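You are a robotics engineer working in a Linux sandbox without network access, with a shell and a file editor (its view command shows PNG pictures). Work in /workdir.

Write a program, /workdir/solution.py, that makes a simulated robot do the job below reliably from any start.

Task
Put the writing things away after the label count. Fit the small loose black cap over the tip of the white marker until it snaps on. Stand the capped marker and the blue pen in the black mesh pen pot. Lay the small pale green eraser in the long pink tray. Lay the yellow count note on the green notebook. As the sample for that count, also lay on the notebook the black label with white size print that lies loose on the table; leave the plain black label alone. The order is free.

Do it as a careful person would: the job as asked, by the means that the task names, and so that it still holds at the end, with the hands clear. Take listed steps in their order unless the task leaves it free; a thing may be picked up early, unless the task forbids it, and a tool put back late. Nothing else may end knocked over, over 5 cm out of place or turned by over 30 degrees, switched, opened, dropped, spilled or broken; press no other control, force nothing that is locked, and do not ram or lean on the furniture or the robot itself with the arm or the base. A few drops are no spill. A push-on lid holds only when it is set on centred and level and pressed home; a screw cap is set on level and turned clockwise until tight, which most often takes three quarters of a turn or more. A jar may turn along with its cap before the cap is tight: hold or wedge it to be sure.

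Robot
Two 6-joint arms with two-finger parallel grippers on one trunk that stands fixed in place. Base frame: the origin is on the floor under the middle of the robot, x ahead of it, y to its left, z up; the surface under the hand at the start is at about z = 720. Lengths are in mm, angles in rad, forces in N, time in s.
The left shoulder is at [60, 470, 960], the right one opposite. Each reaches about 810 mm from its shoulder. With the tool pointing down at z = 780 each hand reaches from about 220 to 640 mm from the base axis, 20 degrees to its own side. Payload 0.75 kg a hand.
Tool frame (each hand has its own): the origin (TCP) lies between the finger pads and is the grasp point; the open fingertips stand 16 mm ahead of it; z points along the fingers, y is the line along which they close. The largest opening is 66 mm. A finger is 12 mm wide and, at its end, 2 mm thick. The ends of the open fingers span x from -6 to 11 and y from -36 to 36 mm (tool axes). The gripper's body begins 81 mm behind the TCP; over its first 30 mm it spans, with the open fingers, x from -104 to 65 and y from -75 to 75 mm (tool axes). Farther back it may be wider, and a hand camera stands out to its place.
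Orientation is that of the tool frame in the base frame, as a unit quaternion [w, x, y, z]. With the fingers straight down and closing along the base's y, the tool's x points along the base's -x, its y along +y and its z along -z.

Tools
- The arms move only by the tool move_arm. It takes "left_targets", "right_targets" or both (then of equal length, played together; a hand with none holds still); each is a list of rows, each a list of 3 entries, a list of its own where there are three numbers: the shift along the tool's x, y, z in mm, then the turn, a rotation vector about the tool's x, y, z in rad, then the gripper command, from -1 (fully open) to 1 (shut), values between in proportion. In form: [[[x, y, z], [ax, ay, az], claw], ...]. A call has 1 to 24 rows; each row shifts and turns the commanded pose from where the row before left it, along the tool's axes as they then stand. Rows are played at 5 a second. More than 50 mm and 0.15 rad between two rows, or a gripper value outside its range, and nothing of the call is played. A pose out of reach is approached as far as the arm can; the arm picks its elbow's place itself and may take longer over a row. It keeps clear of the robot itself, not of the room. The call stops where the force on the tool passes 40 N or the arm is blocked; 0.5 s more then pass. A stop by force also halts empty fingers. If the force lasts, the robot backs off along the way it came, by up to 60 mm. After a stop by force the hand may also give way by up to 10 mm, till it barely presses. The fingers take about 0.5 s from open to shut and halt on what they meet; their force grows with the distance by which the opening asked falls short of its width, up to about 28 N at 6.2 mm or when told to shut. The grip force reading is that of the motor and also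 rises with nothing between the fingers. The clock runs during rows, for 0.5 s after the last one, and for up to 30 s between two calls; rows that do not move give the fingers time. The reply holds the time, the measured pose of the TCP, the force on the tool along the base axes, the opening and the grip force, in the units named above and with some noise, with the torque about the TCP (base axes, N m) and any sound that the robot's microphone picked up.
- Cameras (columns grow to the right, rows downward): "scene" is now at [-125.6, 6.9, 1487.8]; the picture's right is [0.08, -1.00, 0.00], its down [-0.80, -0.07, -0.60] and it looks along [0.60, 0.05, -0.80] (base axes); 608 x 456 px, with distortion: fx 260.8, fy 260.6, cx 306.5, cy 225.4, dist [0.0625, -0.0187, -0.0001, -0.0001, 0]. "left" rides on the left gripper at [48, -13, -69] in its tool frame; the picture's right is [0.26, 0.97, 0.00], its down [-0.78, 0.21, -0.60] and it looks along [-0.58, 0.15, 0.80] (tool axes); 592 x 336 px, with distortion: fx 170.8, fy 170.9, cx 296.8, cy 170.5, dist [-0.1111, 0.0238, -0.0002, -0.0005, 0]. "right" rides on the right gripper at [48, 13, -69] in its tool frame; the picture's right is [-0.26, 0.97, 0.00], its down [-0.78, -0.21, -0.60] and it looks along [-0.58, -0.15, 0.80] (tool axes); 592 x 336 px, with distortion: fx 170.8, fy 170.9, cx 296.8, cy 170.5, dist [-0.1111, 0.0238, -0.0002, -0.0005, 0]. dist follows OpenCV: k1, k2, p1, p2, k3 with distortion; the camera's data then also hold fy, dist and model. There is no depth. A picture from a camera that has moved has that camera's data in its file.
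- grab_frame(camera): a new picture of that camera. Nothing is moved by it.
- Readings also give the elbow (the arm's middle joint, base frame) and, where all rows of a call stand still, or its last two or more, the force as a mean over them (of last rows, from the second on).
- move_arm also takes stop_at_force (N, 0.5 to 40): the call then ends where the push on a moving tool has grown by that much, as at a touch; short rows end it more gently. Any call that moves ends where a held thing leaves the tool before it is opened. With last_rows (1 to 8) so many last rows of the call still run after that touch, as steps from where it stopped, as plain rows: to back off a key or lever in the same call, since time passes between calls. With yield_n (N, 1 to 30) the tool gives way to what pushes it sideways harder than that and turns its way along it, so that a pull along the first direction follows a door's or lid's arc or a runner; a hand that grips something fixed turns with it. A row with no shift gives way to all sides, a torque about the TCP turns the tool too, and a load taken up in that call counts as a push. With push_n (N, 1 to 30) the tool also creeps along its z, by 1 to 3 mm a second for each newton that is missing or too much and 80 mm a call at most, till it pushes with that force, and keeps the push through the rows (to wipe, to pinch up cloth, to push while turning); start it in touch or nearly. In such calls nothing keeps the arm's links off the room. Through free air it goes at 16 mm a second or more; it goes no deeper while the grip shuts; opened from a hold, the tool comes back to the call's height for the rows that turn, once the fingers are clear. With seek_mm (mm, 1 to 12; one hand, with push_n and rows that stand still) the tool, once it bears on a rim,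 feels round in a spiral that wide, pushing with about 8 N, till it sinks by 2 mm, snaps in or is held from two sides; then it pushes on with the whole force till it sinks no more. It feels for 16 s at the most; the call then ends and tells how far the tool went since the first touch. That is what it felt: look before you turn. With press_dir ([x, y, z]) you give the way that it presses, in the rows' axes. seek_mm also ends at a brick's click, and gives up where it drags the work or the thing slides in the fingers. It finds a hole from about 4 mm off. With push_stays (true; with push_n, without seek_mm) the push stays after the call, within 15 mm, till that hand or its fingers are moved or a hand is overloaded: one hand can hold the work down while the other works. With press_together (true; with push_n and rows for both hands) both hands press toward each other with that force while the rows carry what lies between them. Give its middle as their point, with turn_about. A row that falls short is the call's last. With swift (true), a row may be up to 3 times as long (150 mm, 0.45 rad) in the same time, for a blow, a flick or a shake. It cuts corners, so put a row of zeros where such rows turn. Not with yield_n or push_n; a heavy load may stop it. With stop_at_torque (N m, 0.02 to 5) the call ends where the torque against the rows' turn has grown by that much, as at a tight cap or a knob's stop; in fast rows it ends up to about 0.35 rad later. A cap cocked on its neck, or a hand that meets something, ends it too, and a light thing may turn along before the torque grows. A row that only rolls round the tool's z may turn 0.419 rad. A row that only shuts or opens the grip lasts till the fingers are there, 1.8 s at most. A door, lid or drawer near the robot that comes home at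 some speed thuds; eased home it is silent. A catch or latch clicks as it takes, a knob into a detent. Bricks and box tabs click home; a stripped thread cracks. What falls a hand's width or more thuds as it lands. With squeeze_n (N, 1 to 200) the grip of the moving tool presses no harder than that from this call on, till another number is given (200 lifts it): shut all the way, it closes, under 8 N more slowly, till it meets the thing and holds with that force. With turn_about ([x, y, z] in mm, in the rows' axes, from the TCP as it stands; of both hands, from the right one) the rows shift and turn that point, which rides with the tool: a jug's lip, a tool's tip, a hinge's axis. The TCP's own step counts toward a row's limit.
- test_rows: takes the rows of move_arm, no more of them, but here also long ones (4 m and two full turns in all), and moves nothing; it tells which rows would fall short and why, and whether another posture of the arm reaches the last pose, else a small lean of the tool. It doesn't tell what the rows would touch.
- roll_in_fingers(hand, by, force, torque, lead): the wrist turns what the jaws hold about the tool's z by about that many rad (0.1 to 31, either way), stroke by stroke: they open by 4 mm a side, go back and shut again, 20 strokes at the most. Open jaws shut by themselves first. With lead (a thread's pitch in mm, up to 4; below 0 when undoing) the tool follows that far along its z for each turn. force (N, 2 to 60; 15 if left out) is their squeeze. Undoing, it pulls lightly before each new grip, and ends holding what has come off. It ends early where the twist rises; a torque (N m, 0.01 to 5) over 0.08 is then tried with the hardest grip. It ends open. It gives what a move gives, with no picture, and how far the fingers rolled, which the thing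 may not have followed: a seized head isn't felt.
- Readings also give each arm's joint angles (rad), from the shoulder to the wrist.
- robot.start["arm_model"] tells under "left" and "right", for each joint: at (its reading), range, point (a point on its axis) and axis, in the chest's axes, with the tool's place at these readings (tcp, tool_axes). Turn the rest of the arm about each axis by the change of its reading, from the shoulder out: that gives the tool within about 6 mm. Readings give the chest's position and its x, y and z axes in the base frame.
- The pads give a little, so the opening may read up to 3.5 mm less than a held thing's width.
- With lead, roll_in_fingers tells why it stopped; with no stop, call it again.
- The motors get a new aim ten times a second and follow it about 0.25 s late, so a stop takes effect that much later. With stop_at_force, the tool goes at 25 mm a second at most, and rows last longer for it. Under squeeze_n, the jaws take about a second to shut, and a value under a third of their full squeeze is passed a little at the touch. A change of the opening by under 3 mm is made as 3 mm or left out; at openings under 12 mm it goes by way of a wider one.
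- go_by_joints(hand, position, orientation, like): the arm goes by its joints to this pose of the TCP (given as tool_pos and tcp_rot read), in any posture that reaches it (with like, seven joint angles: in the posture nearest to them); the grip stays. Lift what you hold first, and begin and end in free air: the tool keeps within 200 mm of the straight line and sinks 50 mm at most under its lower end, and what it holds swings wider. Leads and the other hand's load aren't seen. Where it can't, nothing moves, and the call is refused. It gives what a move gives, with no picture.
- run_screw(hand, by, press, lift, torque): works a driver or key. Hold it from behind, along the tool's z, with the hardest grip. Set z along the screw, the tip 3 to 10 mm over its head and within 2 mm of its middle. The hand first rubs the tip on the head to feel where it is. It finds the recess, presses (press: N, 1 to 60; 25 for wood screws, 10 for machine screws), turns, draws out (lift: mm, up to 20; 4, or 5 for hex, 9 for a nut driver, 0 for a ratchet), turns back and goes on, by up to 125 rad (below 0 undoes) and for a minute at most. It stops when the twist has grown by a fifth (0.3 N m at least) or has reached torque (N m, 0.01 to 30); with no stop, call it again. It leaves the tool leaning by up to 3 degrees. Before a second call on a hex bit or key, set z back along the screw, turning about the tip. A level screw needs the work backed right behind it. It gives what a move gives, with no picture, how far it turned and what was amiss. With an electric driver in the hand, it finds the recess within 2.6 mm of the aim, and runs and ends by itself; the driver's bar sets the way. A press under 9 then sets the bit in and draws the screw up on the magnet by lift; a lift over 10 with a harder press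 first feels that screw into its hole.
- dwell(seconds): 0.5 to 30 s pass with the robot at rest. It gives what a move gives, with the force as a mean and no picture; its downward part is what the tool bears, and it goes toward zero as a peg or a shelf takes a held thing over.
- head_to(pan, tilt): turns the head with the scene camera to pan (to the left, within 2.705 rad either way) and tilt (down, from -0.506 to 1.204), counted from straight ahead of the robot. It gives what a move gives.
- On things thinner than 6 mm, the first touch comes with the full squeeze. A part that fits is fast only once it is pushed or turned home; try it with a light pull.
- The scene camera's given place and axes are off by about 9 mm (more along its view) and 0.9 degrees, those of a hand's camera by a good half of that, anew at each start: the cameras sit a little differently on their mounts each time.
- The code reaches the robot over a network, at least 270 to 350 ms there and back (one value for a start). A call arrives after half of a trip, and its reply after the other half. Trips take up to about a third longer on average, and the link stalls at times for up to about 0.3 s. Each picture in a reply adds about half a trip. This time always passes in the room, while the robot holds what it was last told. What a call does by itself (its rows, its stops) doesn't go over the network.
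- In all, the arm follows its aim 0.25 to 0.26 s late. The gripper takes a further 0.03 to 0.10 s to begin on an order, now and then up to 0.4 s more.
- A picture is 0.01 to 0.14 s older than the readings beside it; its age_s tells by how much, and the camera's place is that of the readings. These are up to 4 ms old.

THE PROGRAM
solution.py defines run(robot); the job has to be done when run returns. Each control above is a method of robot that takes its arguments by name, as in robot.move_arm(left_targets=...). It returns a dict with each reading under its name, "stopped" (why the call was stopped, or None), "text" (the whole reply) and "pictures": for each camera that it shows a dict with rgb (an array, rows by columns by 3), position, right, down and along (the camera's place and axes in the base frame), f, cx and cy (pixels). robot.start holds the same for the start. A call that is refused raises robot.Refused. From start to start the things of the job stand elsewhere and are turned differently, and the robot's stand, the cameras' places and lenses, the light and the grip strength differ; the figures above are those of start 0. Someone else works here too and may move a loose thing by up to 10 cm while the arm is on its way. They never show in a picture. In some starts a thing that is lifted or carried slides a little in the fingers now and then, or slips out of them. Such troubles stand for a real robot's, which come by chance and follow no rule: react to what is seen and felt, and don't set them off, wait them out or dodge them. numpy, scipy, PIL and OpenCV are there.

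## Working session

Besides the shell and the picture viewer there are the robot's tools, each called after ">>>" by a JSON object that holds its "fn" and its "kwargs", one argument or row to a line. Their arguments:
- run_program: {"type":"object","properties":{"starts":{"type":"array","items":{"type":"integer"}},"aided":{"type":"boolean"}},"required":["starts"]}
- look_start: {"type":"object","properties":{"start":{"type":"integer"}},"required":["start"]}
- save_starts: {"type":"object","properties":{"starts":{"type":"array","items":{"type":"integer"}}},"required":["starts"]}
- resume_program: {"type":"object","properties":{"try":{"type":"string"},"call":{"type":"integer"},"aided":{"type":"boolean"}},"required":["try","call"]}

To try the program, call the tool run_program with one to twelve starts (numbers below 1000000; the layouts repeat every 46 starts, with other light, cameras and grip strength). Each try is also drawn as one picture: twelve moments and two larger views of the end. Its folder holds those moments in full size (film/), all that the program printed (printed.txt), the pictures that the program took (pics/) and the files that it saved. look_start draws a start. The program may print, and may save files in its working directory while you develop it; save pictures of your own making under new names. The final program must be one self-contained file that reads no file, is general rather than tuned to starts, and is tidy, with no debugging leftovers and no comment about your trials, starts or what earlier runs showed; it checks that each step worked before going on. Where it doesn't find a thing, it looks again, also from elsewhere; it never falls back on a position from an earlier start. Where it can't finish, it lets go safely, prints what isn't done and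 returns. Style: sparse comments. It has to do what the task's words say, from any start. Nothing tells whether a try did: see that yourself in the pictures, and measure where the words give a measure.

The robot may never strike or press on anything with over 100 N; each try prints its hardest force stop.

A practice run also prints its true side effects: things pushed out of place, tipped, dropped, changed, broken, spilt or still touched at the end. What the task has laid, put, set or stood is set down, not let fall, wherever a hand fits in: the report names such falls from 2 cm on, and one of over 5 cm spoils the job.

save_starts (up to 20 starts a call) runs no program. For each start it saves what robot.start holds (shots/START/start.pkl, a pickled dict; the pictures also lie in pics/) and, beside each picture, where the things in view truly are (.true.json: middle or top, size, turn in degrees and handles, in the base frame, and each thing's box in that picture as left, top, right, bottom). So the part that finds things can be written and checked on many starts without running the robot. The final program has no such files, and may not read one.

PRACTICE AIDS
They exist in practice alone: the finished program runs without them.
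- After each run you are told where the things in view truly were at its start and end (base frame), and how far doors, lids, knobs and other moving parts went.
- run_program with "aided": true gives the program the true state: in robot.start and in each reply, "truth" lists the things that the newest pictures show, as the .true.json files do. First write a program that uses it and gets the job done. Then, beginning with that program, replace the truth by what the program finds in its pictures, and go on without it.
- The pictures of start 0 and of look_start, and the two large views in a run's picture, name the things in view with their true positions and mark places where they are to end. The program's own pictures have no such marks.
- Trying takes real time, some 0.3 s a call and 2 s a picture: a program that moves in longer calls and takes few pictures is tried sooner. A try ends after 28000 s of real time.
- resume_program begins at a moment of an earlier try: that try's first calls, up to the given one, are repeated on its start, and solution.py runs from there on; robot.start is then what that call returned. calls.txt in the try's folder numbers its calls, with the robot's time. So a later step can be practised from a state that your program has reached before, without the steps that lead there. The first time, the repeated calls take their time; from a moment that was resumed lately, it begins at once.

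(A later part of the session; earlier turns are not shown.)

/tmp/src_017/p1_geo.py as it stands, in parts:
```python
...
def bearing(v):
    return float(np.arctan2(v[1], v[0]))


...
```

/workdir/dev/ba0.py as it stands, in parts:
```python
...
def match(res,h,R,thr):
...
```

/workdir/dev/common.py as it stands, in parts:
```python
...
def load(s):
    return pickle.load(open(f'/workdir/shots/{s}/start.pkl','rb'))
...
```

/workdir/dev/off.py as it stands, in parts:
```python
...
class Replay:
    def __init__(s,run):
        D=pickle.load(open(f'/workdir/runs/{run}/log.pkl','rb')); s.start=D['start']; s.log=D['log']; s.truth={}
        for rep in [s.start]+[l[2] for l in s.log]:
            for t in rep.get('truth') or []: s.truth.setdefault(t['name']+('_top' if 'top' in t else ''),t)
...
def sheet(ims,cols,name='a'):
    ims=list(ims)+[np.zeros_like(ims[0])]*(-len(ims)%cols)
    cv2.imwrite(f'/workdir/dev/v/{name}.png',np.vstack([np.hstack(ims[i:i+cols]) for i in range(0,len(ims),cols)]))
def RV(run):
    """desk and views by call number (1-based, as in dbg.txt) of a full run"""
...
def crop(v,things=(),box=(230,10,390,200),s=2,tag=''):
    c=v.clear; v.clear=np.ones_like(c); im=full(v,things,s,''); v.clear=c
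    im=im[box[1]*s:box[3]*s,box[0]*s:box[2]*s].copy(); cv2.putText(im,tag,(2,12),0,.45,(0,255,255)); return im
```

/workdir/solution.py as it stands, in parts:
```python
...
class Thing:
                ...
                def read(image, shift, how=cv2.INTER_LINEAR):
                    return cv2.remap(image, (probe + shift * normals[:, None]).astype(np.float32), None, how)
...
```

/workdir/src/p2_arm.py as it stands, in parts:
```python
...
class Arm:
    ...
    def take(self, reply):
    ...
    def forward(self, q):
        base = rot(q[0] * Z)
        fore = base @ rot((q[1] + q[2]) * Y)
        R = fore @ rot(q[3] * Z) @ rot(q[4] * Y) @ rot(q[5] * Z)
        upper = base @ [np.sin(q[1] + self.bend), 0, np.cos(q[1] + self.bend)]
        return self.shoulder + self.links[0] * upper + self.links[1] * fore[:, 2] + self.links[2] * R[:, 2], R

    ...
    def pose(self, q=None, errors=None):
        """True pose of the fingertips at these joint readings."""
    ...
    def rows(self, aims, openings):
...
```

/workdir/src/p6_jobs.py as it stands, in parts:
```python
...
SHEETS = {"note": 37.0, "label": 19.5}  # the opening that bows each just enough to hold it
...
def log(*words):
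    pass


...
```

View /workdir/runs/019_start2/film.png

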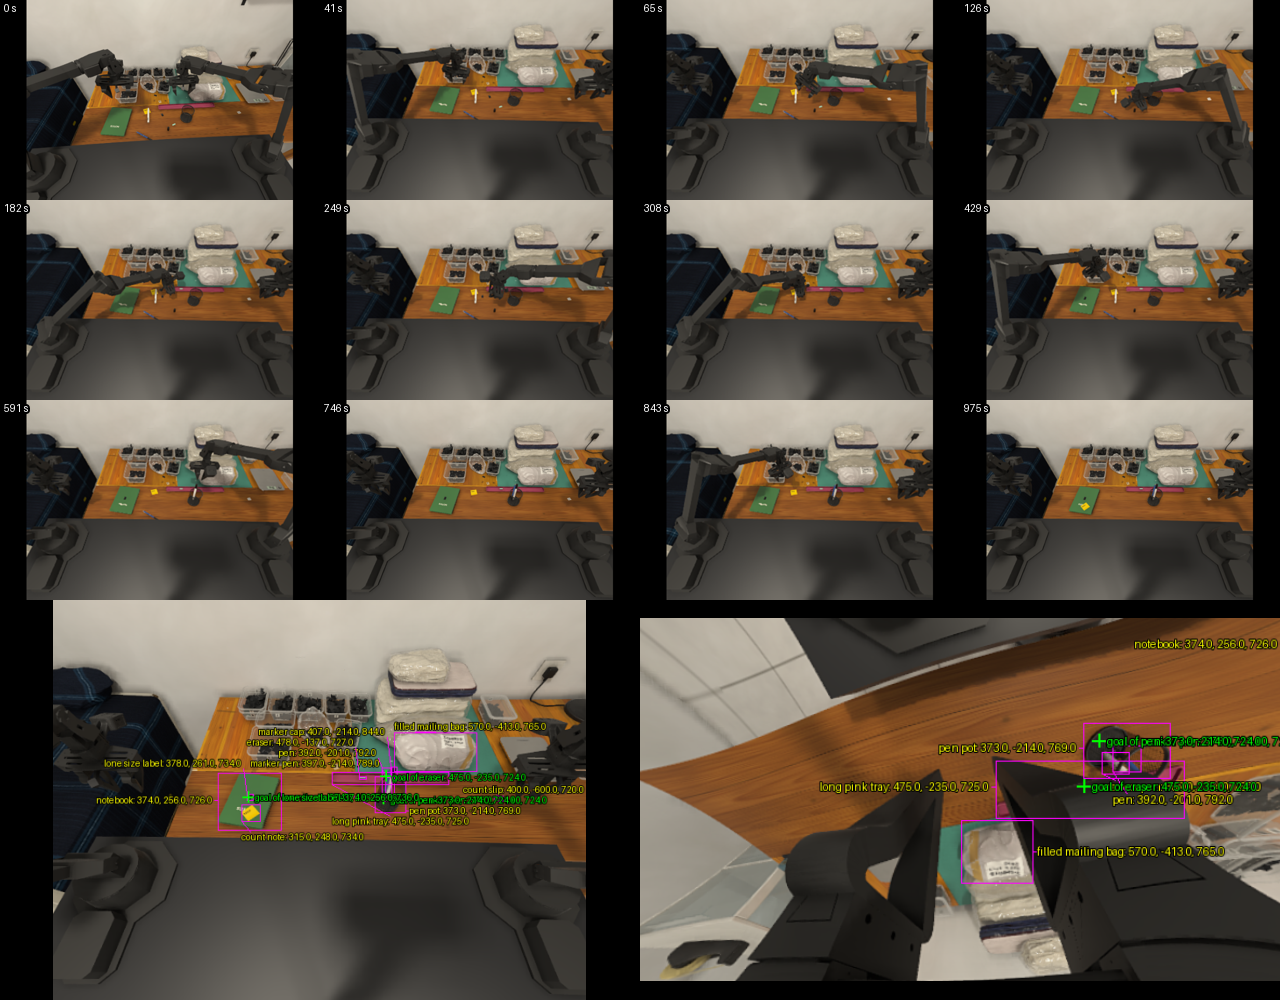

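```bash
cd /workdir/dev && cat > x.py <<'E'
from off import *
import re
ims=[]
for s in(2,20,38,7):
    run=f'019_start{s}'; d,V=RV(run); kind=None
    for l in open(f'../runs/{run}/dbg.txt'):
        m=re.match(r'\[(\d+)\|\d+\]\s*(.*)',l)
        if m[2].startswith('pick '): kind=m[2].split()[2]
        if m[2].startswith('holding left') and kind in SHEETS:
            i=int(m[1]); v=V[i]; t=v.T[{'label':'lone size label','note':'count note'}[kind]]; p,R=v.poses['left']
            c=(np.array(t['own_corners'])-[4,1.5,0]-p)@R
            print(s,i,m[2],'z',p[2].round(),'corners in hand',c.round().astype(int).tolist(),t['lies_open'],t['top_z'])
            ims.append(crop(v,(),(235,110,365,230),2,f'{s} {i} {m[2][13:]}'))
sheet(ims,6)
E
python3 x.py
```

```text
2 79 holding left False 18.1 z 758.0 corners in hand [[67, 5, 20], [54, 1, 24], [48, 23, 26], [61, 27, 22]] 1.0 722.0
2 81 holding left False 18.1 z 758.0 corners in hand [[68, 5, 21], [55, 1, 24], [48, 23, 26], [61, 27, 23]] 1.0 722.0
2 133 holding left True 18.7 z 756.0 corners in hand [[-7, 7, -1], [7, 8, 0], [7, -9, 1], [-6, -9, -2]] 1.0 763.0
2 136 holding left False 18.7 z 774.0 corners in hand [[7, 7, -2], [-7, 7, 1], [-6, -10, 2], [8, -9, -1]] 0.81 777.0
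2 138 holding left False 18.7 z 774.0 corners in hand [[7, 7, -2], [-6, 7, 2], [-7, -10, 2], [8, -9, -1]] 0.81 777.0
2 340 holding left True 35.9 z 755.0 corners in hand [[22, 35, 33], [27, -9, 33], [-19, -13, 35], [-24, 31, 35]] 1.0 722.0
2 343 holding left False 35.9 z 774.0 corners in hand [[-48, -193, 54], [-44, -236, 55], [-90, -241, 57], [-94, -197, 57]] 1.0 722.0
2 345 holding left False 35.9 z 775.0 corners in hand [[-49, -193, 55], [-44, -237, 55], [-90, -241, 57], [-94, -197, 57]] 1.0 722.0
2 390 holding left True 36.1 z 745.0 corners in hand [[-24, -18, -2], [-23, 19, -2], [23, 18, -2], [22, -18, -2]] 0.94 758.0
2 393 holding left True 35.9 z 774.0 corners in hand [[-24, -17, -2], [-23, 20, -2], [22, 18, -1], [21, -19, -2]] 0.94 787.0
20 83 holding left True 19.2 z 753.0 corners in hand [[5, -13, -2], [-9, -14, 0], [-8, 4, 0], [6, 4, -2]] 1.0 761.0
20 86 holding left True 19.2 z 774.0 corners in hand [[4, -12, -2], [-10, -12, 1], [-11, 6, 2], [3, 6, -1]] 1.0 782.0
20 368 holding left True 37.5 z 755.0 corners in hand [[19, -23, -2], [-25, -23, -4], [-26, 13, -2], [18, 14, -1]] 0.92 772.0
20 371 holding left True 37.5 z 773.0 corners in hand [[19, -22, -2], [-24, -22, -3], [-26, 15, -2], [18, 14, 0]] 0.9 790.0
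38 135 holding left False 19.2 z 743.0 corners in hand [[1, -20, 19], [13, -15, 17], [6, 6, 18], [-7, 1, 21]] 1.0 724.0
38 137 holding left False 19.2 z 744.0 corners in hand [[1, -20, 20], [14, -16, 18], [7, 5, 19], [-6, 0, 22]] 1.0 724.0
38 192 holding left True 19.2 z 756.0 corners in hand [[14, 10, -5], [1, 11, -7], [0, -6, -6], [13, -8, -3]] 1.0 764.0
38 195 holding left False 19.2 z 775.0 corners in hand [[16, 11, -4], [2, 11, -6], [3, -6, -6], [16, -6, -1]] 0.97 782.0
38 197 holding left True 19.2 z 775.0 corners in hand [[16, 11, -4], [2, 11, -6], [3, -6, -5], [17, -6, -2]] 1.0 782.0
38 390 holding left True 35.5 z 754.0 corners in hand [[26, 16, -2], [25, -20, -1], [-21, -20, -2], [-20, 18, -2]] 0.92 767.0
38 393 holding left False 35.5 z 773.0 corners in hand [[-12, -204, 55], [-12, -248, 55], [-58, -249, 57], [-59, -206, 56]] 1.0 722.0
38 395 holding left False 35.5 z 774.0 corners in hand [[-13, -204, 55], [-12, -248, 56], [-58, -249, 57], [-59, -206, 57]] 1.0 722.0
38 447 holding left False 35.8 z 755.0 corners in hand [[29, 26, 32], [29, -18, 33], [-17, -18, 35], [-17, 26, 34]] 1.0 722.0
38 449 holding left False 35.8 z 755.0 corners in hand [[29, 25, 32], [29, -18, 33], [-17, -18, 35], [-17, 26, 35]] 1.0 722.0
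38 532 holding left True 20.2 z 755.0 corners in hand [[-7, -12, -8], [7, -12, -8], [8, 4, -7], [-6, 3, -8]] 0.92 763.0
38 535 holding left True 19.2 z 770.0 corners in hand [[-5, -15, -7], [10, -15, -7], [11, 3, -7], [-3, 3, -7]] 1.0 778.0
38 559 holding left False 35.5 z 754.0 corners in hand [[29, 26, 33], [28, -17, 33], [-17, -18, 32], [-18, 26, 34]] 1.0 724.0
38 561 holding left False 35.5 z 754.0 corners in hand [[28, 26, 33], [28, -17, 33], [-17, -19, 33], [-18, 25, 34]] 1.0 724.0
38 608 holding left True 35.2 z 753.0 corners in hand [[27, 18, -6], [26, -22, -4], [-18, -23, -2], [-18, 17, -1]] 1.0 765.0
38 611 holding left True 35.2 z 774.0 corners in hand [[28, 17, -5], [27, -21, -4], [-18, -21, -1], [-17, 17, 0]] 0.95 789.0
7 104 holding left True 20.5 z 752.0 corners in hand [[7, -17, -1], [-7, -16, -2], [-7, -2, -1], [7, -2, -1]] 0.97 761.0
7 107 holding left True 17.1 z 773.0 corners in hand [[6, -16, -1], [-8, -16, -2], [-7, -1, -1], [7, -1, -1]] 0.92 782.0
7 330 holding left True 35.7 z 733.0 corners in hand [[22, -27, -6], [-22, -27, -3], [-21, 9, -1], [22, 9, -4]] 0.89 752.0
7 333 holding left True 35.7 z 773.0 corners in hand [[22, -27, -6], [-22, -27, -3], [-22, 9, 0], [22, 9, -3]] 0.88 790.0
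```

View /workdir/dev/v/a.png

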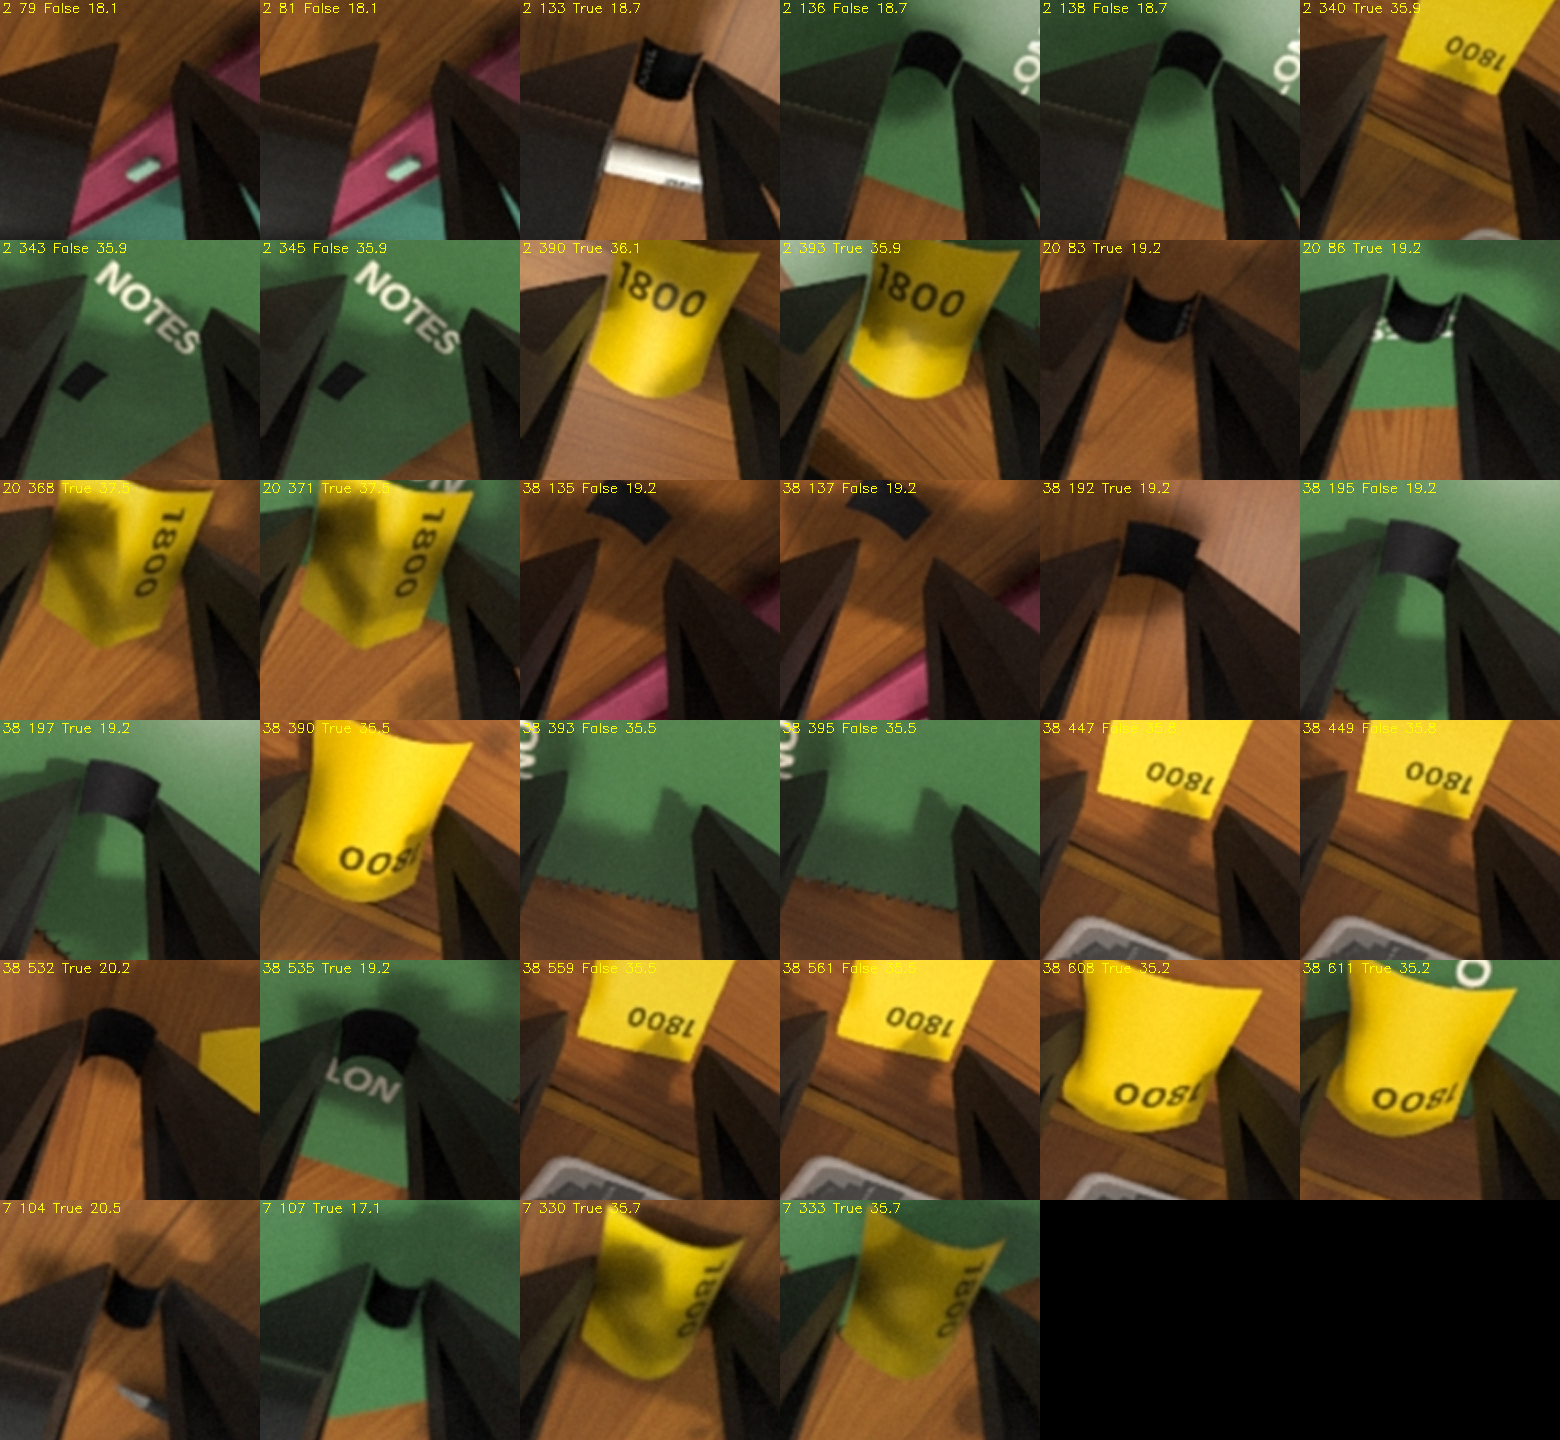

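```bash
cd /workdir/dev && cat > x.py <<'E'
from off import *
import re
for s in(2,20,38,7):
    run=f'019_start{s}'; d,V=RV(run); kind=None; r=d.robot
    for l in open(f'../runs/{run}/dbg.txt'):
        m=re.match(r'\[(\d+)\|\d+\]\s*(.*)',l)
        if m[2].startswith('pick '): kind=m[2].split()[2]
        if m[2].startswith('slide'): print('  slide')
        if m[2].startswith('lowered left') and kind in SHEETS:
            i=int(m[1]); print(s,kind,i)
            for j in range(i-1,i+6):
                n,kw,rep=r.log[j]
                if n!='move_arm': break
                d.left.take(rep); p,R=d.left.pose(); w=d.left.width
                tips=[(p+R@[x,y*w/2,0])[2]-720 for y in(-1,1) for x in(-5,5)]
                print('     ',p,'tips',np.array(tips),'roll %.2f pitch %.1f yaw %.0f'%(np.degrees(R[2,1]),np.degrees(R[2,0]),np.degrees(bearing(R[:,1]))),'w',w,d.left.grip,d.left.force,rep['stopped'] or '')
                if min(tips)>3: break
        if m[2].startswith('holding left') and kind in SHEETS: print('   ',m[2])
E
python3 x.py | cut -c1-170
```

```text
2 label 72
      [405.7 -50.9 724.2] tips [5.6 3.2 5.3 2.9] roll -0.44 pitch -13.8 yaw 20 w 31.9 0.2 [-9.9 11.8  3.9] 
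      [404.9 -49.3 720.5] tips [ 1.8 -0.6  1.5 -0.8] roll -0.45 pitch -13.5 yaw 20 w 31.9 0.1 [-4.2  4.2 11.8] 
      [409.5 -47.1 720.6] tips [ 1.8 -0.6  1.7 -0.6] roll -0.21 pitch -13.6 yaw 20 w 18.5 1.1 [ 4.1 -5.5 11. ] 
      [409.  -46.8 722. ] tips [3.2 0.9 3.1 0.8] roll -0.30 pitch -13.3 yaw 20 w 18.1 0.0 [ 15.6 -20.9  -6.3] 
      [408.4 -45.5 722.6] tips [3.8 1.6 3.7 1.4] roll -0.37 pitch -12.9 yaw 20 w 18.1 0.0 [ 13.5 -17.4  -7.2] 
      [408.6 -45.9 725.9] tips [7.1 4.8 7.  4.7] roll -0.35 pitch -13.0 yaw 20 w 18.1 0.1 [ 4.  -5.1 -8.4] 
    holding left False 18.1
    holding left False 18.1
2 label 126
      [405.2  -0.1 721.9] tips [1.3 2.5 1.3 2.4] roll -0.06 pitch 6.8 yaw -177 w 33.2 0.0 [-5.7  6.9  2.7] 
      [403.9   0.7 719.9] tips [-0.8  0.4 -0.6  0.5] roll 0.28 pitch 6.6 yaw -177 w 33.2 0.4 [ 5.  -6.4 10.4] 
      [407.    2.  719.6] tips [-1.   0.1 -1.   0.2] roll 0.08 pitch 6.5 yaw -178 w 18.9 0.5 [ 11.8 -13.2  10.8] 
      [402.1   1.3 720.2] tips [-0.4  0.6 -0.3  0.8] roll 0.40 pitch 6.1 yaw -178 w 18.7 0.1 [-1.6  2.5 -3. ] 
      [400.6   1.6 720.4] tips [-0.2  0.8 -0.   1. ] roll 0.61 pitch 5.9 yaw -178 w 18.7 0.1 [ 17.1 -21.4  -7.9] 
      [400.1   0.4 725.3] tips [4.6 5.7 4.8 5.9] roll 0.67 pitch 6.0 yaw -178 w 18.7 0.0 [-0.3  0.6 -8.5] 
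    holding left True 18.7
    holding left False 18.7
    holding left False 18.7
2 note 332
      [446.   60.5 722.6] tips [2.3 2.4 2.8 2.9] roll 0.58 pitch 0.4 yaw 108 w 52.5 0.1 [-14.1  14.3   3.8] 
      [445.   61.1 719.4] tips [-1.  -0.9 -0.2 -0.2] roll 0.78 pitch 0.3 yaw 108 w 52.3 0.0 [ 2.6 -1.1 10.2] 
      [445.   59.8 719.3] tips [-0.9 -0.9 -0.5 -0.4] roll 0.73 pitch 0.4 yaw 108 w 36.8 2.4 [-6.   4.   8.1] 
      [443.9  57.6 721.7] tips [1.4 1.5 1.9 2. ] roll 0.78 pitch 0.4 yaw 108 w 35.9 0.4 [ 11.8 -11.   -1.2] 
      [443.2  57.7 721.7] tips [1.4 1.5 2.  2.1] roll 0.88 pitch 0.4 yaw 107 w 35.9 0.5 [ 13.6 -13.6  -6.6] 
      [441.3  59.3 722.3] tips [1.8 1.9 2.7 2.8] roll 1.46 pitch 0.7 yaw 107 w 35.9 0.2 [ 6.  -4.5 -7.7] 
      [442.2  57.7 730.5] tips [10.1 10.2 10.7 10.8] roll 1.01 pitch 0.5 yaw 107 w 35.9 0.0 [ 7.3 -6.3 -7.5] 
    holding left True 35.9
    holding left False 35.9
    holding left False 35.9
2 note 385
      [441.2  63.7 721.1] tips [1.4 1.4 0.9 0.9] roll -0.46 pitch 0.1 yaw -78 w 52.1 0.0 [-11.8  14.3   5.7] 
      [441.5  62.5 719.1] tips [-0.8 -0.8 -1.  -0.9] roll -0.18 pitch 0.2 yaw -79 w 51.7 0.1 [ 1.1 -0.9 11.1] 
      [441.2  61.5 719. ] tips [-1.  -0.9 -1.  -1. ] roll -0.14 pitch 0.2 yaw -78 w 37.4 3.3 [-5.8  7.4 11.5] 
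      [439.5  59.9 719.5] tips [-0.4 -0.4 -0.6 -0.5] roll -0.17 pitch 0.2 yaw -79 w 36.1 0.4 [-10.5  10.1   2.1] stopped in row 3 (left hand): the held thing left the too
      [437.8  59.1 744.5] tips [24.5 24.4 24.5 24.5] roll 0.04 pitch -0.1 yaw -79 w 36.1 0.0 [ 16.7 -19.1  -7.9] 
    holding left True 36.1
    holding left True 35.9
  slide
20 label 77
      [296.2 -52.3 723. ] tips [3.3 2.1 3.8 2.6] roll 0.81 pitch -7.1 yaw 19 w 32.0 0.1 [-7.2 16.6  4.9] 
      [295.1 -50.3 719.6] tips [ 0.  -1.1  0.3 -0.8] roll 0.55 pitch -6.5 yaw 19 w 32.0 0.1 [-4.7 12.6  9.5] 
      [289.3 -52.5 719.3] tips [-0.1 -1.2 -0.1 -1.2] roll 0.16 pitch -6.5 yaw 19 w 18.5 4.7 [-3.6  1.2 11.9] 
      [279.7 -54.  719.4] tips [-0.1 -1.1 -0.1 -1.1] roll -0.01 pitch -5.9 yaw 18 w 19.2 0.1 [  8.5 -21.7  -6.5] 
      [279.1 -54.2 723.4] tips [3.9 2.9 4.  2.9] roll 0.07 pitch -5.8 yaw 18 w 19.2 0.1 [  5.3 -12.7  -7.2] 
      [282.7 -57.6 752.7] tips [33.4 32.2 33.3 32.1] roll -0.21 pitch -7.0 yaw 18 w 19.2 0.0 [  5.1 -10.9  -7.9] 
    holding left True 19.2
    holding left True 19.2
  slide
20 note 361
      [394.   23.4 722.6] tips [2.6 2.8 2.5 2.7] roll -0.15 pitch 1.0 yaw 20 w 51.8 0.1 [-16.3  23.1   5.1] 
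      [393.5  24.1 719.7] tips [-0.4 -0.2 -0.5 -0.3] roll -0.20 pitch 1.2 yaw 21 w 51.8 0.0 [ 3.8 -5.5 10.2] 
      [393.8  24.6 719.6] tips [-0.4 -0.2 -0.6 -0.4] roll -0.31 pitch 1.2 yaw 21 w 37.0 0.0 [-0.5  1.8 10.9] 
      [384.2  16.6 721. ] tips [1.  1.2 0.8 1. ] roll -0.31 pitch 1.2 yaw 20 w 37.5 0.1 [-0.1  0.3  0.1] 
      [383.3  18.4 721.9] tips [1.8 2.1 1.6 1.9] roll -0.37 pitch 1.8 yaw 19 w 37.5 0.1 [  8.2 -12.   -4.3] 
      [384.3  15.9 728.4] tips [8.3 8.5 8.3 8.5] roll -0.09 pitch 1.2 yaw 19 w 37.5 0.1 [ 11.3 -15.9  -8.2] 
    holding left True 37.5
    holding left True 37.5
38 label 127
      [408.2 -48.9 722.3] tips [3.5 1.1 3.5 1.1] roll -0.09 pitch -13.7 yaw 20 w 32.0 0.0 [-12.1  15.7   5.8] 
      [409.2 -48.7 720.3] tips [ 1.4 -1.   1.5 -0.9] roll 0.18 pitch -13.8 yaw 20 w 32.0 0.0 [ 4.3 -6.6 11.9] 
      [406.3 -49.7 720.4] tips [ 1.6 -0.8  1.6 -0.8] roll -0.08 pitch -13.7 yaw 20 w 17.9 0.5 [ 1.7 -1.8  2. ] stopped in row 5 (left hand): the held thing left the tool;
      [406.3 -50.4 720.5] tips [ 1.7 -0.8  1.8 -0.6] roll 0.37 pitch -13.9 yaw 20 w 19.2 0.0 [ 14.3 -18.1  -5.7] 
      [404.7 -49.5 720.4] tips [ 1.5 -0.8  1.6 -0.7] roll 0.28 pitch -13.6 yaw 20 w 19.2 0.2 [ 19.6 -26.2  -9.5] 
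      [402.9 -49.1 723.1] tips [4.2 1.9 4.3 2. ] roll 0.31 pitch -13.5 yaw 20 w 19.2 0.0 [-2.3  3.5 -6.9] 
      [401.6 -49.6 730.1] tips [11.2  8.8 11.3  9. ] roll 0.45 pitch -13.5 yaw 20 w 19.2 0.1 [ 4.2 -5.4 -7.5] 
    holding left False 19.2
    holding left False 19.2
38 label 186
      [398.8 -46.  722.5] tips [1.4 3.7 1.2 3.6] roll -0.22 pitch 13.4 yaw -179 w 33.3 0.0 [ 3.1 -2.8  2.4] 
      [397.4 -44.3 720.9] tips [-0.2  2.  -0.3  2. ] roll -0.02 pitch 13.0 yaw 180 w 33.6 1.3 [-11.9  12.2   8.8] 
      [398.9 -42.9 721. ] tips [-0.2  2.1 -0.1  2.1] roll 0.18 pitch 13.0 yaw -180 w 19.2 0.2 [-4.1  6.9 10. ] 
      [387.4 -49.5 721.4] tips [0.2 2.4 0.3 2.5] roll 0.24 pitch 12.7 yaw 179 w 19.2 0.0 [-7.1  9.2 -4.4] 
      [387.7 -50.5 725.5] tips [4.4 6.6 4.5 6.7] roll 0.22 pitch 12.7 yaw 179 w 19.2 0.1 [ 19.  -24.5  -8.3] 
    holding left True 19.2
    holding left False 19.2
    holding left True 19.2
38 note 383
      [448.5  61.4 720.5] tips [0.3 0.3 0.6 0.6] roll 0.37 pitch 0.2 yaw 111 w 51.8 0.1 [ 2.2 -1.6  1.2] 
      [447.8  62.1 719.6] tips [-0.8 -0.7 -0.2 -0.1] roll 0.62 pitch 0.3 yaw 111 w 51.8 0.4 [-6.4  7.4 11.1] 
      [448.1  59.8 719.5] tips [-0.5 -0.5 -0.4 -0.4] roll 0.15 pitch 0.1 yaw 111 w 36.2 2.4 [-8.8  8.7  9. ] 
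      [433.6  50.1 720. ] tips [-0.3 -0.2  0.3  0.3] roll 0.85 pitch 0.3 yaw 109 w 35.5 0.3 [ 1.5 -0.7 -4.5] 
      [432.9  51.4 720.6] tips [0.2 0.3 1.  1.1] roll 1.20 pitch 0.4 yaw 109 w 35.5 0.0 [ 10.1 -10.6  -8.9] 
      [434.4  49.5 728.3] tips [8.1 8.1 8.5 8.6] roll 0.66 pitch 0.2 yaw 109 w 35.5 0.2 [  9.5 -10.6  -8.5] 
    holding left True 35.5
    holding left False 35.5
    holding left False 35.5
38 note 441
      [441.6 127.5 722. ] tips [1.7 1.7 2.3 2.3] roll 0.64 pitch 0.3 yaw 108 w 51.5 0.0 [-4.7  4.6  3.3] 
      [441.6 128.5 720. ] tips [-0.4 -0.3  0.4  0.4] roll 0.85 pitch 0.4 yaw 108 w 51.5 0.0 [-8.9  7.8 11.3] 
      [441.9 126.7 719.8] tips [-0.5 -0.4  0.   0.1] roll 0.77 pitch 0.3 yaw 108 w 36.2 1.7 [-11.8   7.4   8. ] 
      [442.6 126.8 720.4] tips [0.1 0.2 0.6 0.7] roll 0.78 pitch 0.3 yaw 108 w 35.8 0.0 [-4.   2.9 -4.7] 
      [445.  125.8 726.4] tips [6.2 6.3 6.6 6.6] roll 0.52 pitch 0.2 yaw 108 w 35.8 0.0 [ 9.1 -9.  -7.7] 
    holding left False 35.8
    holding left False 35.8
38 label 526
      [386.7 168.8 722.3] tips [2.3 2.4 2.1 2.2] roll -0.29 pitch 0.3 yaw 0 w 31.7 0.0 [-9.7  7.1  5.8] 
      [386.8 167.9 719.6] tips [-0.3 -0.3 -0.5 -0.5] roll -0.29 pitch 0.0 yaw 0 w 31.7 0.1 [ 3.5 -3.8 10.9] 
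      [386.7 168.  719.6] tips [-0.4 -0.4 -0.5 -0.5] roll -0.29 pitch -0.0 yaw 0 w 18.6 4.5 [ 1.8 -1.9  9.8] 
      [376.5 159.  720.4] tips [0.5 0.5 0.3 0.3] roll -0.63 pitch 0.3 yaw -2 w 17.0 0.1 [ 5.2 -4.5 -5.8] 
      [378.2 157.6 726.2] tips [6.2 6.2 6.1 6.1] roll -0.23 pitch 0.2 yaw -2 w 17.0 0.0 [-0.9  2.2 -8.3] 
    holding left True 20.2
    holding left True 19.2
38 note 553
      [443.  132.2 723.1] tips [2.5 2.5 3.7 3.7] roll 1.35 pitch -0.1 yaw 108 w 52.2 0.1 [-13.9  11.9   4.6] 
      [443.8 131.7 720. ] tips [-0.4 -0.5  0.5  0.5] roll 1.05 pitch -0.4 yaw 108 w 52.2 0.0 [ 7.6 -5.6 10.3] 
      [443.4 131.1 720. ] tips [-0.3 -0.4  0.4  0.3] roll 1.06 pitch -0.3 yaw 108 w 36.2 1.9 [-7.5  5.4  7.3] 
      [444.7 131.1 721.9] tips [1.7 1.6 2.2 2.2] roll 0.90 pitch -0.5 yaw 108 w 35.5 0.1 [ 3.8 -4.1 -8.7] 
      [446.3 129.9 731.2] tips [11.1 11.  11.5 11.3] roll 0.51 pitch -0.7 yaw 108 w 35.5 0.1 [ 7.6 -6.2 -9. ] 
    holding left False 35.5
    holding left False 35.5
38 note 602
      [442.8 134.7 721.2] tips [1.1 1.1 1.3 1.3] roll 0.20 pitch 0.1 yaw 106 w 51.5 0.1 [-11.9   9.9   4.9] 
      [443.5 134.  719.6] tips [-0.4 -0.4 -0.5 -0.4] roll -0.04 pitch 0.1 yaw 107 w 51.5 0.0 [-7.   6.9 11.2] 
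      [443.2 132.3 719.7] tips [-0.2 -0.2 -0.3 -0.3] roll -0.20 pitch 0.0 yaw 107 w 34.6 0.2 [ 0.2  0.1 -0.7] stopped in row 5 (left hand): the held thing left the tool; 
      [433.8 125.8 720.5] tips [0.2 0.2 0.8 0.8] roll 0.95 pitch -0.3 yaw 106 w 35.2 0.0 [ 2.4 -1.4 -6.2] 
      [426.6 116.9 726.1] tips [5.8 5.6 6.7 6.4] roll 1.30 pitch -1.2 yaw 104 w 37.1 2.2 [ 9.9 -7.9 -2.7] 
    holding left True 35.2
    holding left True 35.2
  slide
  slide
7 label 97
      [301.7 -14.4 722.9] tips [2.7 2.7 3.  3. ] roll 0.60 pitch 0.1 yaw 21 w 31.9 0.1 [-0.7 -0.5  2.2] 
      [301.  -12.3 719.3] tips [-0.9 -0.7 -0.6 -0.4] roll 0.56 pitch 0.7 yaw 21 w 31.9 0.0 [-1.9  2.7  8.9] 
      [295.2 -14.6 719.3] tips [-0.8 -0.7 -0.8 -0.6] roll 0.10 pitch 0.7 yaw 21 w 18.2 1.2 [-3.9  2.1 10.2] 
      [292.1 -13.5 719.4] tips [-0.8 -0.6 -0.7 -0.5] roll 0.22 pitch 1.2 yaw 20 w 17.5 0.1 [  5.5 -11.1  -5.6] 
      [290.2 -12.1 721.6] tips [1.4 1.7 1.4 1.7] roll 0.16 pitch 1.8 yaw 20 w 17.5 0.1 [ 4.9 -9.5 -6.8] 
      [290.2 -15.4 730.2] tips [10.  10.2 10.1 10.3] roll 0.24 pitch 1.2 yaw 20 w 17.5 0.0 [ 0.6 -1.2 -7.3] 
    holding left True 20.5
    holding left True 17.1
  slide
7 note 325
      [412.9  41.7 724.3] tips [4.3 4.3 4.3 4.2] roll -0.02 pitch -0.1 yaw 10 w 52.4 0.1 [-6.9  7.   4.9] 
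    holding left True 35.7
    holding left True 35.7
```

```bash
cd /workdir/dev && cat > x.py <<'E'
from off import *
np.set_printoptions(precision=3,suppress=True,linewidth=200)
d,V=RV('019_start38'); r=d.robot; a=d.left
for j in range(378,389):
    n,kw,rep=r.log[j]
    if n!='move_arm': print(n); continue
    a.take(rep); rows=kw['left_targets']; R=a.forward(a.q)[1]
    print(j+1,len(rows),'shift',(R@np.sum([x[0] for x in rows],0)).round(1),'first',(R@rows[0][0]).round(1),'q',a.q,rep['left_tool_pos'],rep['left_grip_width'],[l for l in rep['text'].split('\n') if not l.startswith(('time','left_','right_','chest','head'))])
E
python3 x.py | cut -c1-250
```

```text
379 2 shift [-2.   1.8  0. ] first [-2.   1.8  0. ] q [-0.769  1.038  0.921 -0.099  1.191 -1.204] [453.2, 63.9, 748.8] 51.8 ["left joints allow a turn about the tool's z of: [4.189, -1.745]"]
380 2 shift [ 0.3  0.3 -0. ] first [ 0.3  0.3 -0. ] q [-0.77   1.039  0.921 -0.099  1.195 -1.199] [452.4, 64.5, 748.3] 51.8 ["left joints allow a turn about the tool's z of: [4.189, -1.745]"]
381 4 shift [ 3.1 -3.  -7.7] first [ 3.2 -3.  -1.7] q [-0.77   1.053  0.911 -0.096  1.183 -1.199] [454.6, 63.1, 742.9] 51.8 ["left joints allow a turn about the tool's z of: [4.189, -1.745]"]
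382 2 shift [-2.   1.8  0. ] first [-2.   1.8  0. ] q [-0.77   1.055  0.909 -0.096  1.185 -1.208] [454.5, 63.2, 742.7] 51.8 ["left joints allow a turn about the tool's z of: [4.189, -1.745]"]
383 2 shift [-1.   0.9  0. ] first [-1.   0.9  0. ] q [-0.77   1.054  0.914 -0.096  1.184 -1.203] [453.3, 64.1, 741.3] 51.8 ["left joints allow a turn about the tool's z of: [4.189, -1.745]"]
384 4 shift [ -5.3   4.8 -14.1] first [-1.8  1.6 -4.7] q [-0.77   1.056  0.914 -0.096  1.188 -1.204] [452.6, 64.7, 740.4] 51.8 ["left joints allow a turn about the tool's z of: [4.189, -1.745]"]
385 6 shift [0. 0. 0.] first [0. 0. 0.] q [-0.772  1.056  0.914 -0.096  1.179 -1.208] [452.9, 62.6, 740.4] 36.2 ["left joints allow a turn about the tool's z of: [4.189, -1.745]"]
386 4 shift [ -6.  -20.4  28.9] first [ -6.8 -19.6  23.5] q [-0.804  1.055  0.915 -0.094  1.192 -1.213] [438.5, 52.5, 741.1] 35.5 ["left joints allow a turn about the tool's z of: [4.189, -1.745]"]
387 4 shift [ 1.3 -0.7  7.7] first [0.5 0.1 2.4] q [-0.803  1.054  0.915 -0.094  1.199 -1.208] [437.8, 53.6, 741.7] 35.5 ["left joints allow a turn about the tool's z of: [4.189, -1.745]"]
388 4 shift [ 1.3 -0.8  8. ] first [ 0.6 -0.1  2.7] q [-0.803  1.039  0.916 -0.094  1.202 -1.208] [439.2, 52.0, 749.4] 35.5 ["left joints allow a turn about the tool's z of: [4.189, -1.745]"]
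389 5 shift [ 0.6  1.3 23.1] first [-10.   -8.4   5.7] q [-0.801  0.987  0.931 -0.094  1.226 -1.204] [440.9, 52.1, 774.8] 35.5 ["left joints allow a turn about the tool's z of: [4.189, -1.745]"]
```

```bash
cd /workdir/dev && cat > replay.py <<'E'
"""re-run a run's own solution.py against its recorded replies"""
import pickle,os,tempfile
class End(BaseException): pass
class RR:
    class Refused(Exception): pass
    def __init__(s,run,last=9999):
        D=pickle.load(open(f'/workdir/runs/{run}/log.pkl','rb')); s.start=D['start']; s.log=D['log']; s.k=0; s.last=last
    def __getattr__(s,n):
        def f(**kw):
            if s.k>=min(s.last,len(s.log)): raise End
            m,kw0,rep=s.log[s.k]; assert m==n,(s.k,m,n); s.k+=1; return rep
        return f
def replay(run,hook,last=9999):
    os.chdir(tempfile.mkdtemp()); G={}
    exec(compile(open(f'/workdir/runs/{run}/solution.py').read(),'sol','exec'),G)
    r=RR(run,last); G['Rec'].dump=lambda s:None; hook(G,r)
    try: G['run'](r)
    except End: pass
E
cat > x.py <<'E'
from replay import *
import numpy as np
def hook(G,r):
    np.set_printoptions(precision=3,suppress=True,linewidth=200)
    A=G['Arm']; f=A.follow
    def g(s,path,*a,**k):
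        w=f(s,path,*a,**k)
        if s.side=='left': print(r.k,len(path),'drive',s.drive.astype(int),'lag',np.round(1000*(s.aim-s.q)).astype(int),'up',np.round(1000*s.lead[0]).astype(int),'dn',np.round(1000*s.lead[1]).astype(int),w or '')
        return w
    A.follow=g
replay('019_start20',hook,90)
E
python3 x.py
```

```text
1 20 drive [ 1 -1  1  0 -1  1] lag [-18  -8   4  21  -3 -22] up [-18  11   4   2   3 -22] dn [ -2  -8  -8  -2  -3 -26] 
5 11 drive [-1  1 -1  0 -1 -1] lag [ -4  15  -7  12  -7 -14] up [-18  15   4   2  -1 -10] dn [ -4  -8  -7  -2  -7 -14] 
7 8 drive [-1  1 -1  0 -1  1] lag [-1 11 -7  7  2 -7] up [-18  11   4   2   8  -7] dn [ -1  -8  -7  -2   2 -11] 
9 10 drive [-1 -1  1 -1 -1  1] lag [ -4 -21   6  -4  -2  -5] up [-18  11   6   0   4  -5] dn [ -4 -21  -7  -4  -2  -9] 
12 27 drive [-1  1 -1  1  1 -1] lag [ -3  14 -12   5   6  -7] up [-18  14   6   5   6  -3] dn [ -3 -21 -12   1   0  -7] 
14 8 drive [ 1 -1  1 -1 -1 -1] lag [  1 -20   8  20  -5 -18] up [  1  14   8  24   1 -14] dn [ -3 -20 -12  20  -5 -18] 
16 12 drive [-1 -1 -1  1  1  1] lag [ -2 -16 -11   8   5   5] up [ 1 14  8  8  5  5] dn [ -2 -16 -11   4  -1   1] 
18 10 drive [ 1  1 -1 -1 -1  1] lag [  1  16 -12   9  -3  -2] up [ 1 16  8 13  3 -2] dn [ -2 -16 -12   9  -3  -6] 
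20 17 drive [ 1 -1  1 -1  1  1] lag [-17 -10   3  22   7 -26] up [-17  16   3  26   7 -26] dn [ -2 -10 -12  22   1 -30] 
72 32 drive [-1  1 -1  1 -1  1] lag [ -2  15 -12  -1  -8   1] up [-17  15   3  -1  -2   1] dn [ -2 -10 -12  -5  -8  -3] 
74 3 drive [-1  1  1 -1 -1  1] lag [ 0 15  0 -8 -3  5] up [-17  15   0  -4   3   5] dn [ -2 -10 -12  -8  -3   1] 
75 3 drive [-1  1 -1 -1 -1  1] lag [  1  15 -10  -7  -7  -1] up [-17  15   0  -3  -1  -1] dn [ -2 -10 -10  -7  -7  -5] 
76 1 drive [-1  1 -1  1  1 -1] lag [ 0 14 -8  3  2 -8] up [-17  15   0   3   2  -4] dn [ -2 -10 -10  -1  -4  -8] 
77 1 drive [-1  1 -1  1  1 -1] lag [ 0 14 -7 -7  6 -3] up [-17  15   0  -7   6   1] dn [ -2 -10 -10 -11   0  -3] 
80 3 drive [-1 -1 -1  1  1 -1] lag [ -1 -22  -2  -4   1   0] up [-17  15   0  -4   1   1] dn [ -1 -22  -2  -8  -5  -3] 
81 3 drive [-1 -1 -1  1  1 -1] lag [  1 -30   0  -7  -3   0] up [-17  15   0  -4  -3   1] dn [ -1 -30  -2  -8  -9  -3] 
82 4 drive [ 1 -1  1 -1  1  1] lag [  4 -31   4  -4  -5  -4] up [ 4 15  4  0 -5 -4] dn [ -1 -31  -2  -4 -11  -8] 
84 13 drive [ 1 -1  1 -1 -1  1] lag [ -1 -19   9   5  -2  -7] up [-1 15  9  9  4 -7] dn [ -1 -19  -2   5  -2 -11] 
87 2 drive [ 1  1  1 -1 -1  1] lag [ 1 16  8  0  3  0] up [ 1 16  8  4  9  0] dn [ -1 -19  -2   0   3  -4] 
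88 3 drive [ 1  1  1 -1 -1  1] lag [ 1 20  4  1  3  1] up [ 1 16  8  4  9  0] dn [ -1 -19  -2   0   3  -4] 
90 3 drive [ 1 -1  1 -1  1  1] lag [  1 -18   5   5   0  -4] up [ 1 16  8  9  0 -4] dn [ -1 -18  -2   5  -6  -8] 
```

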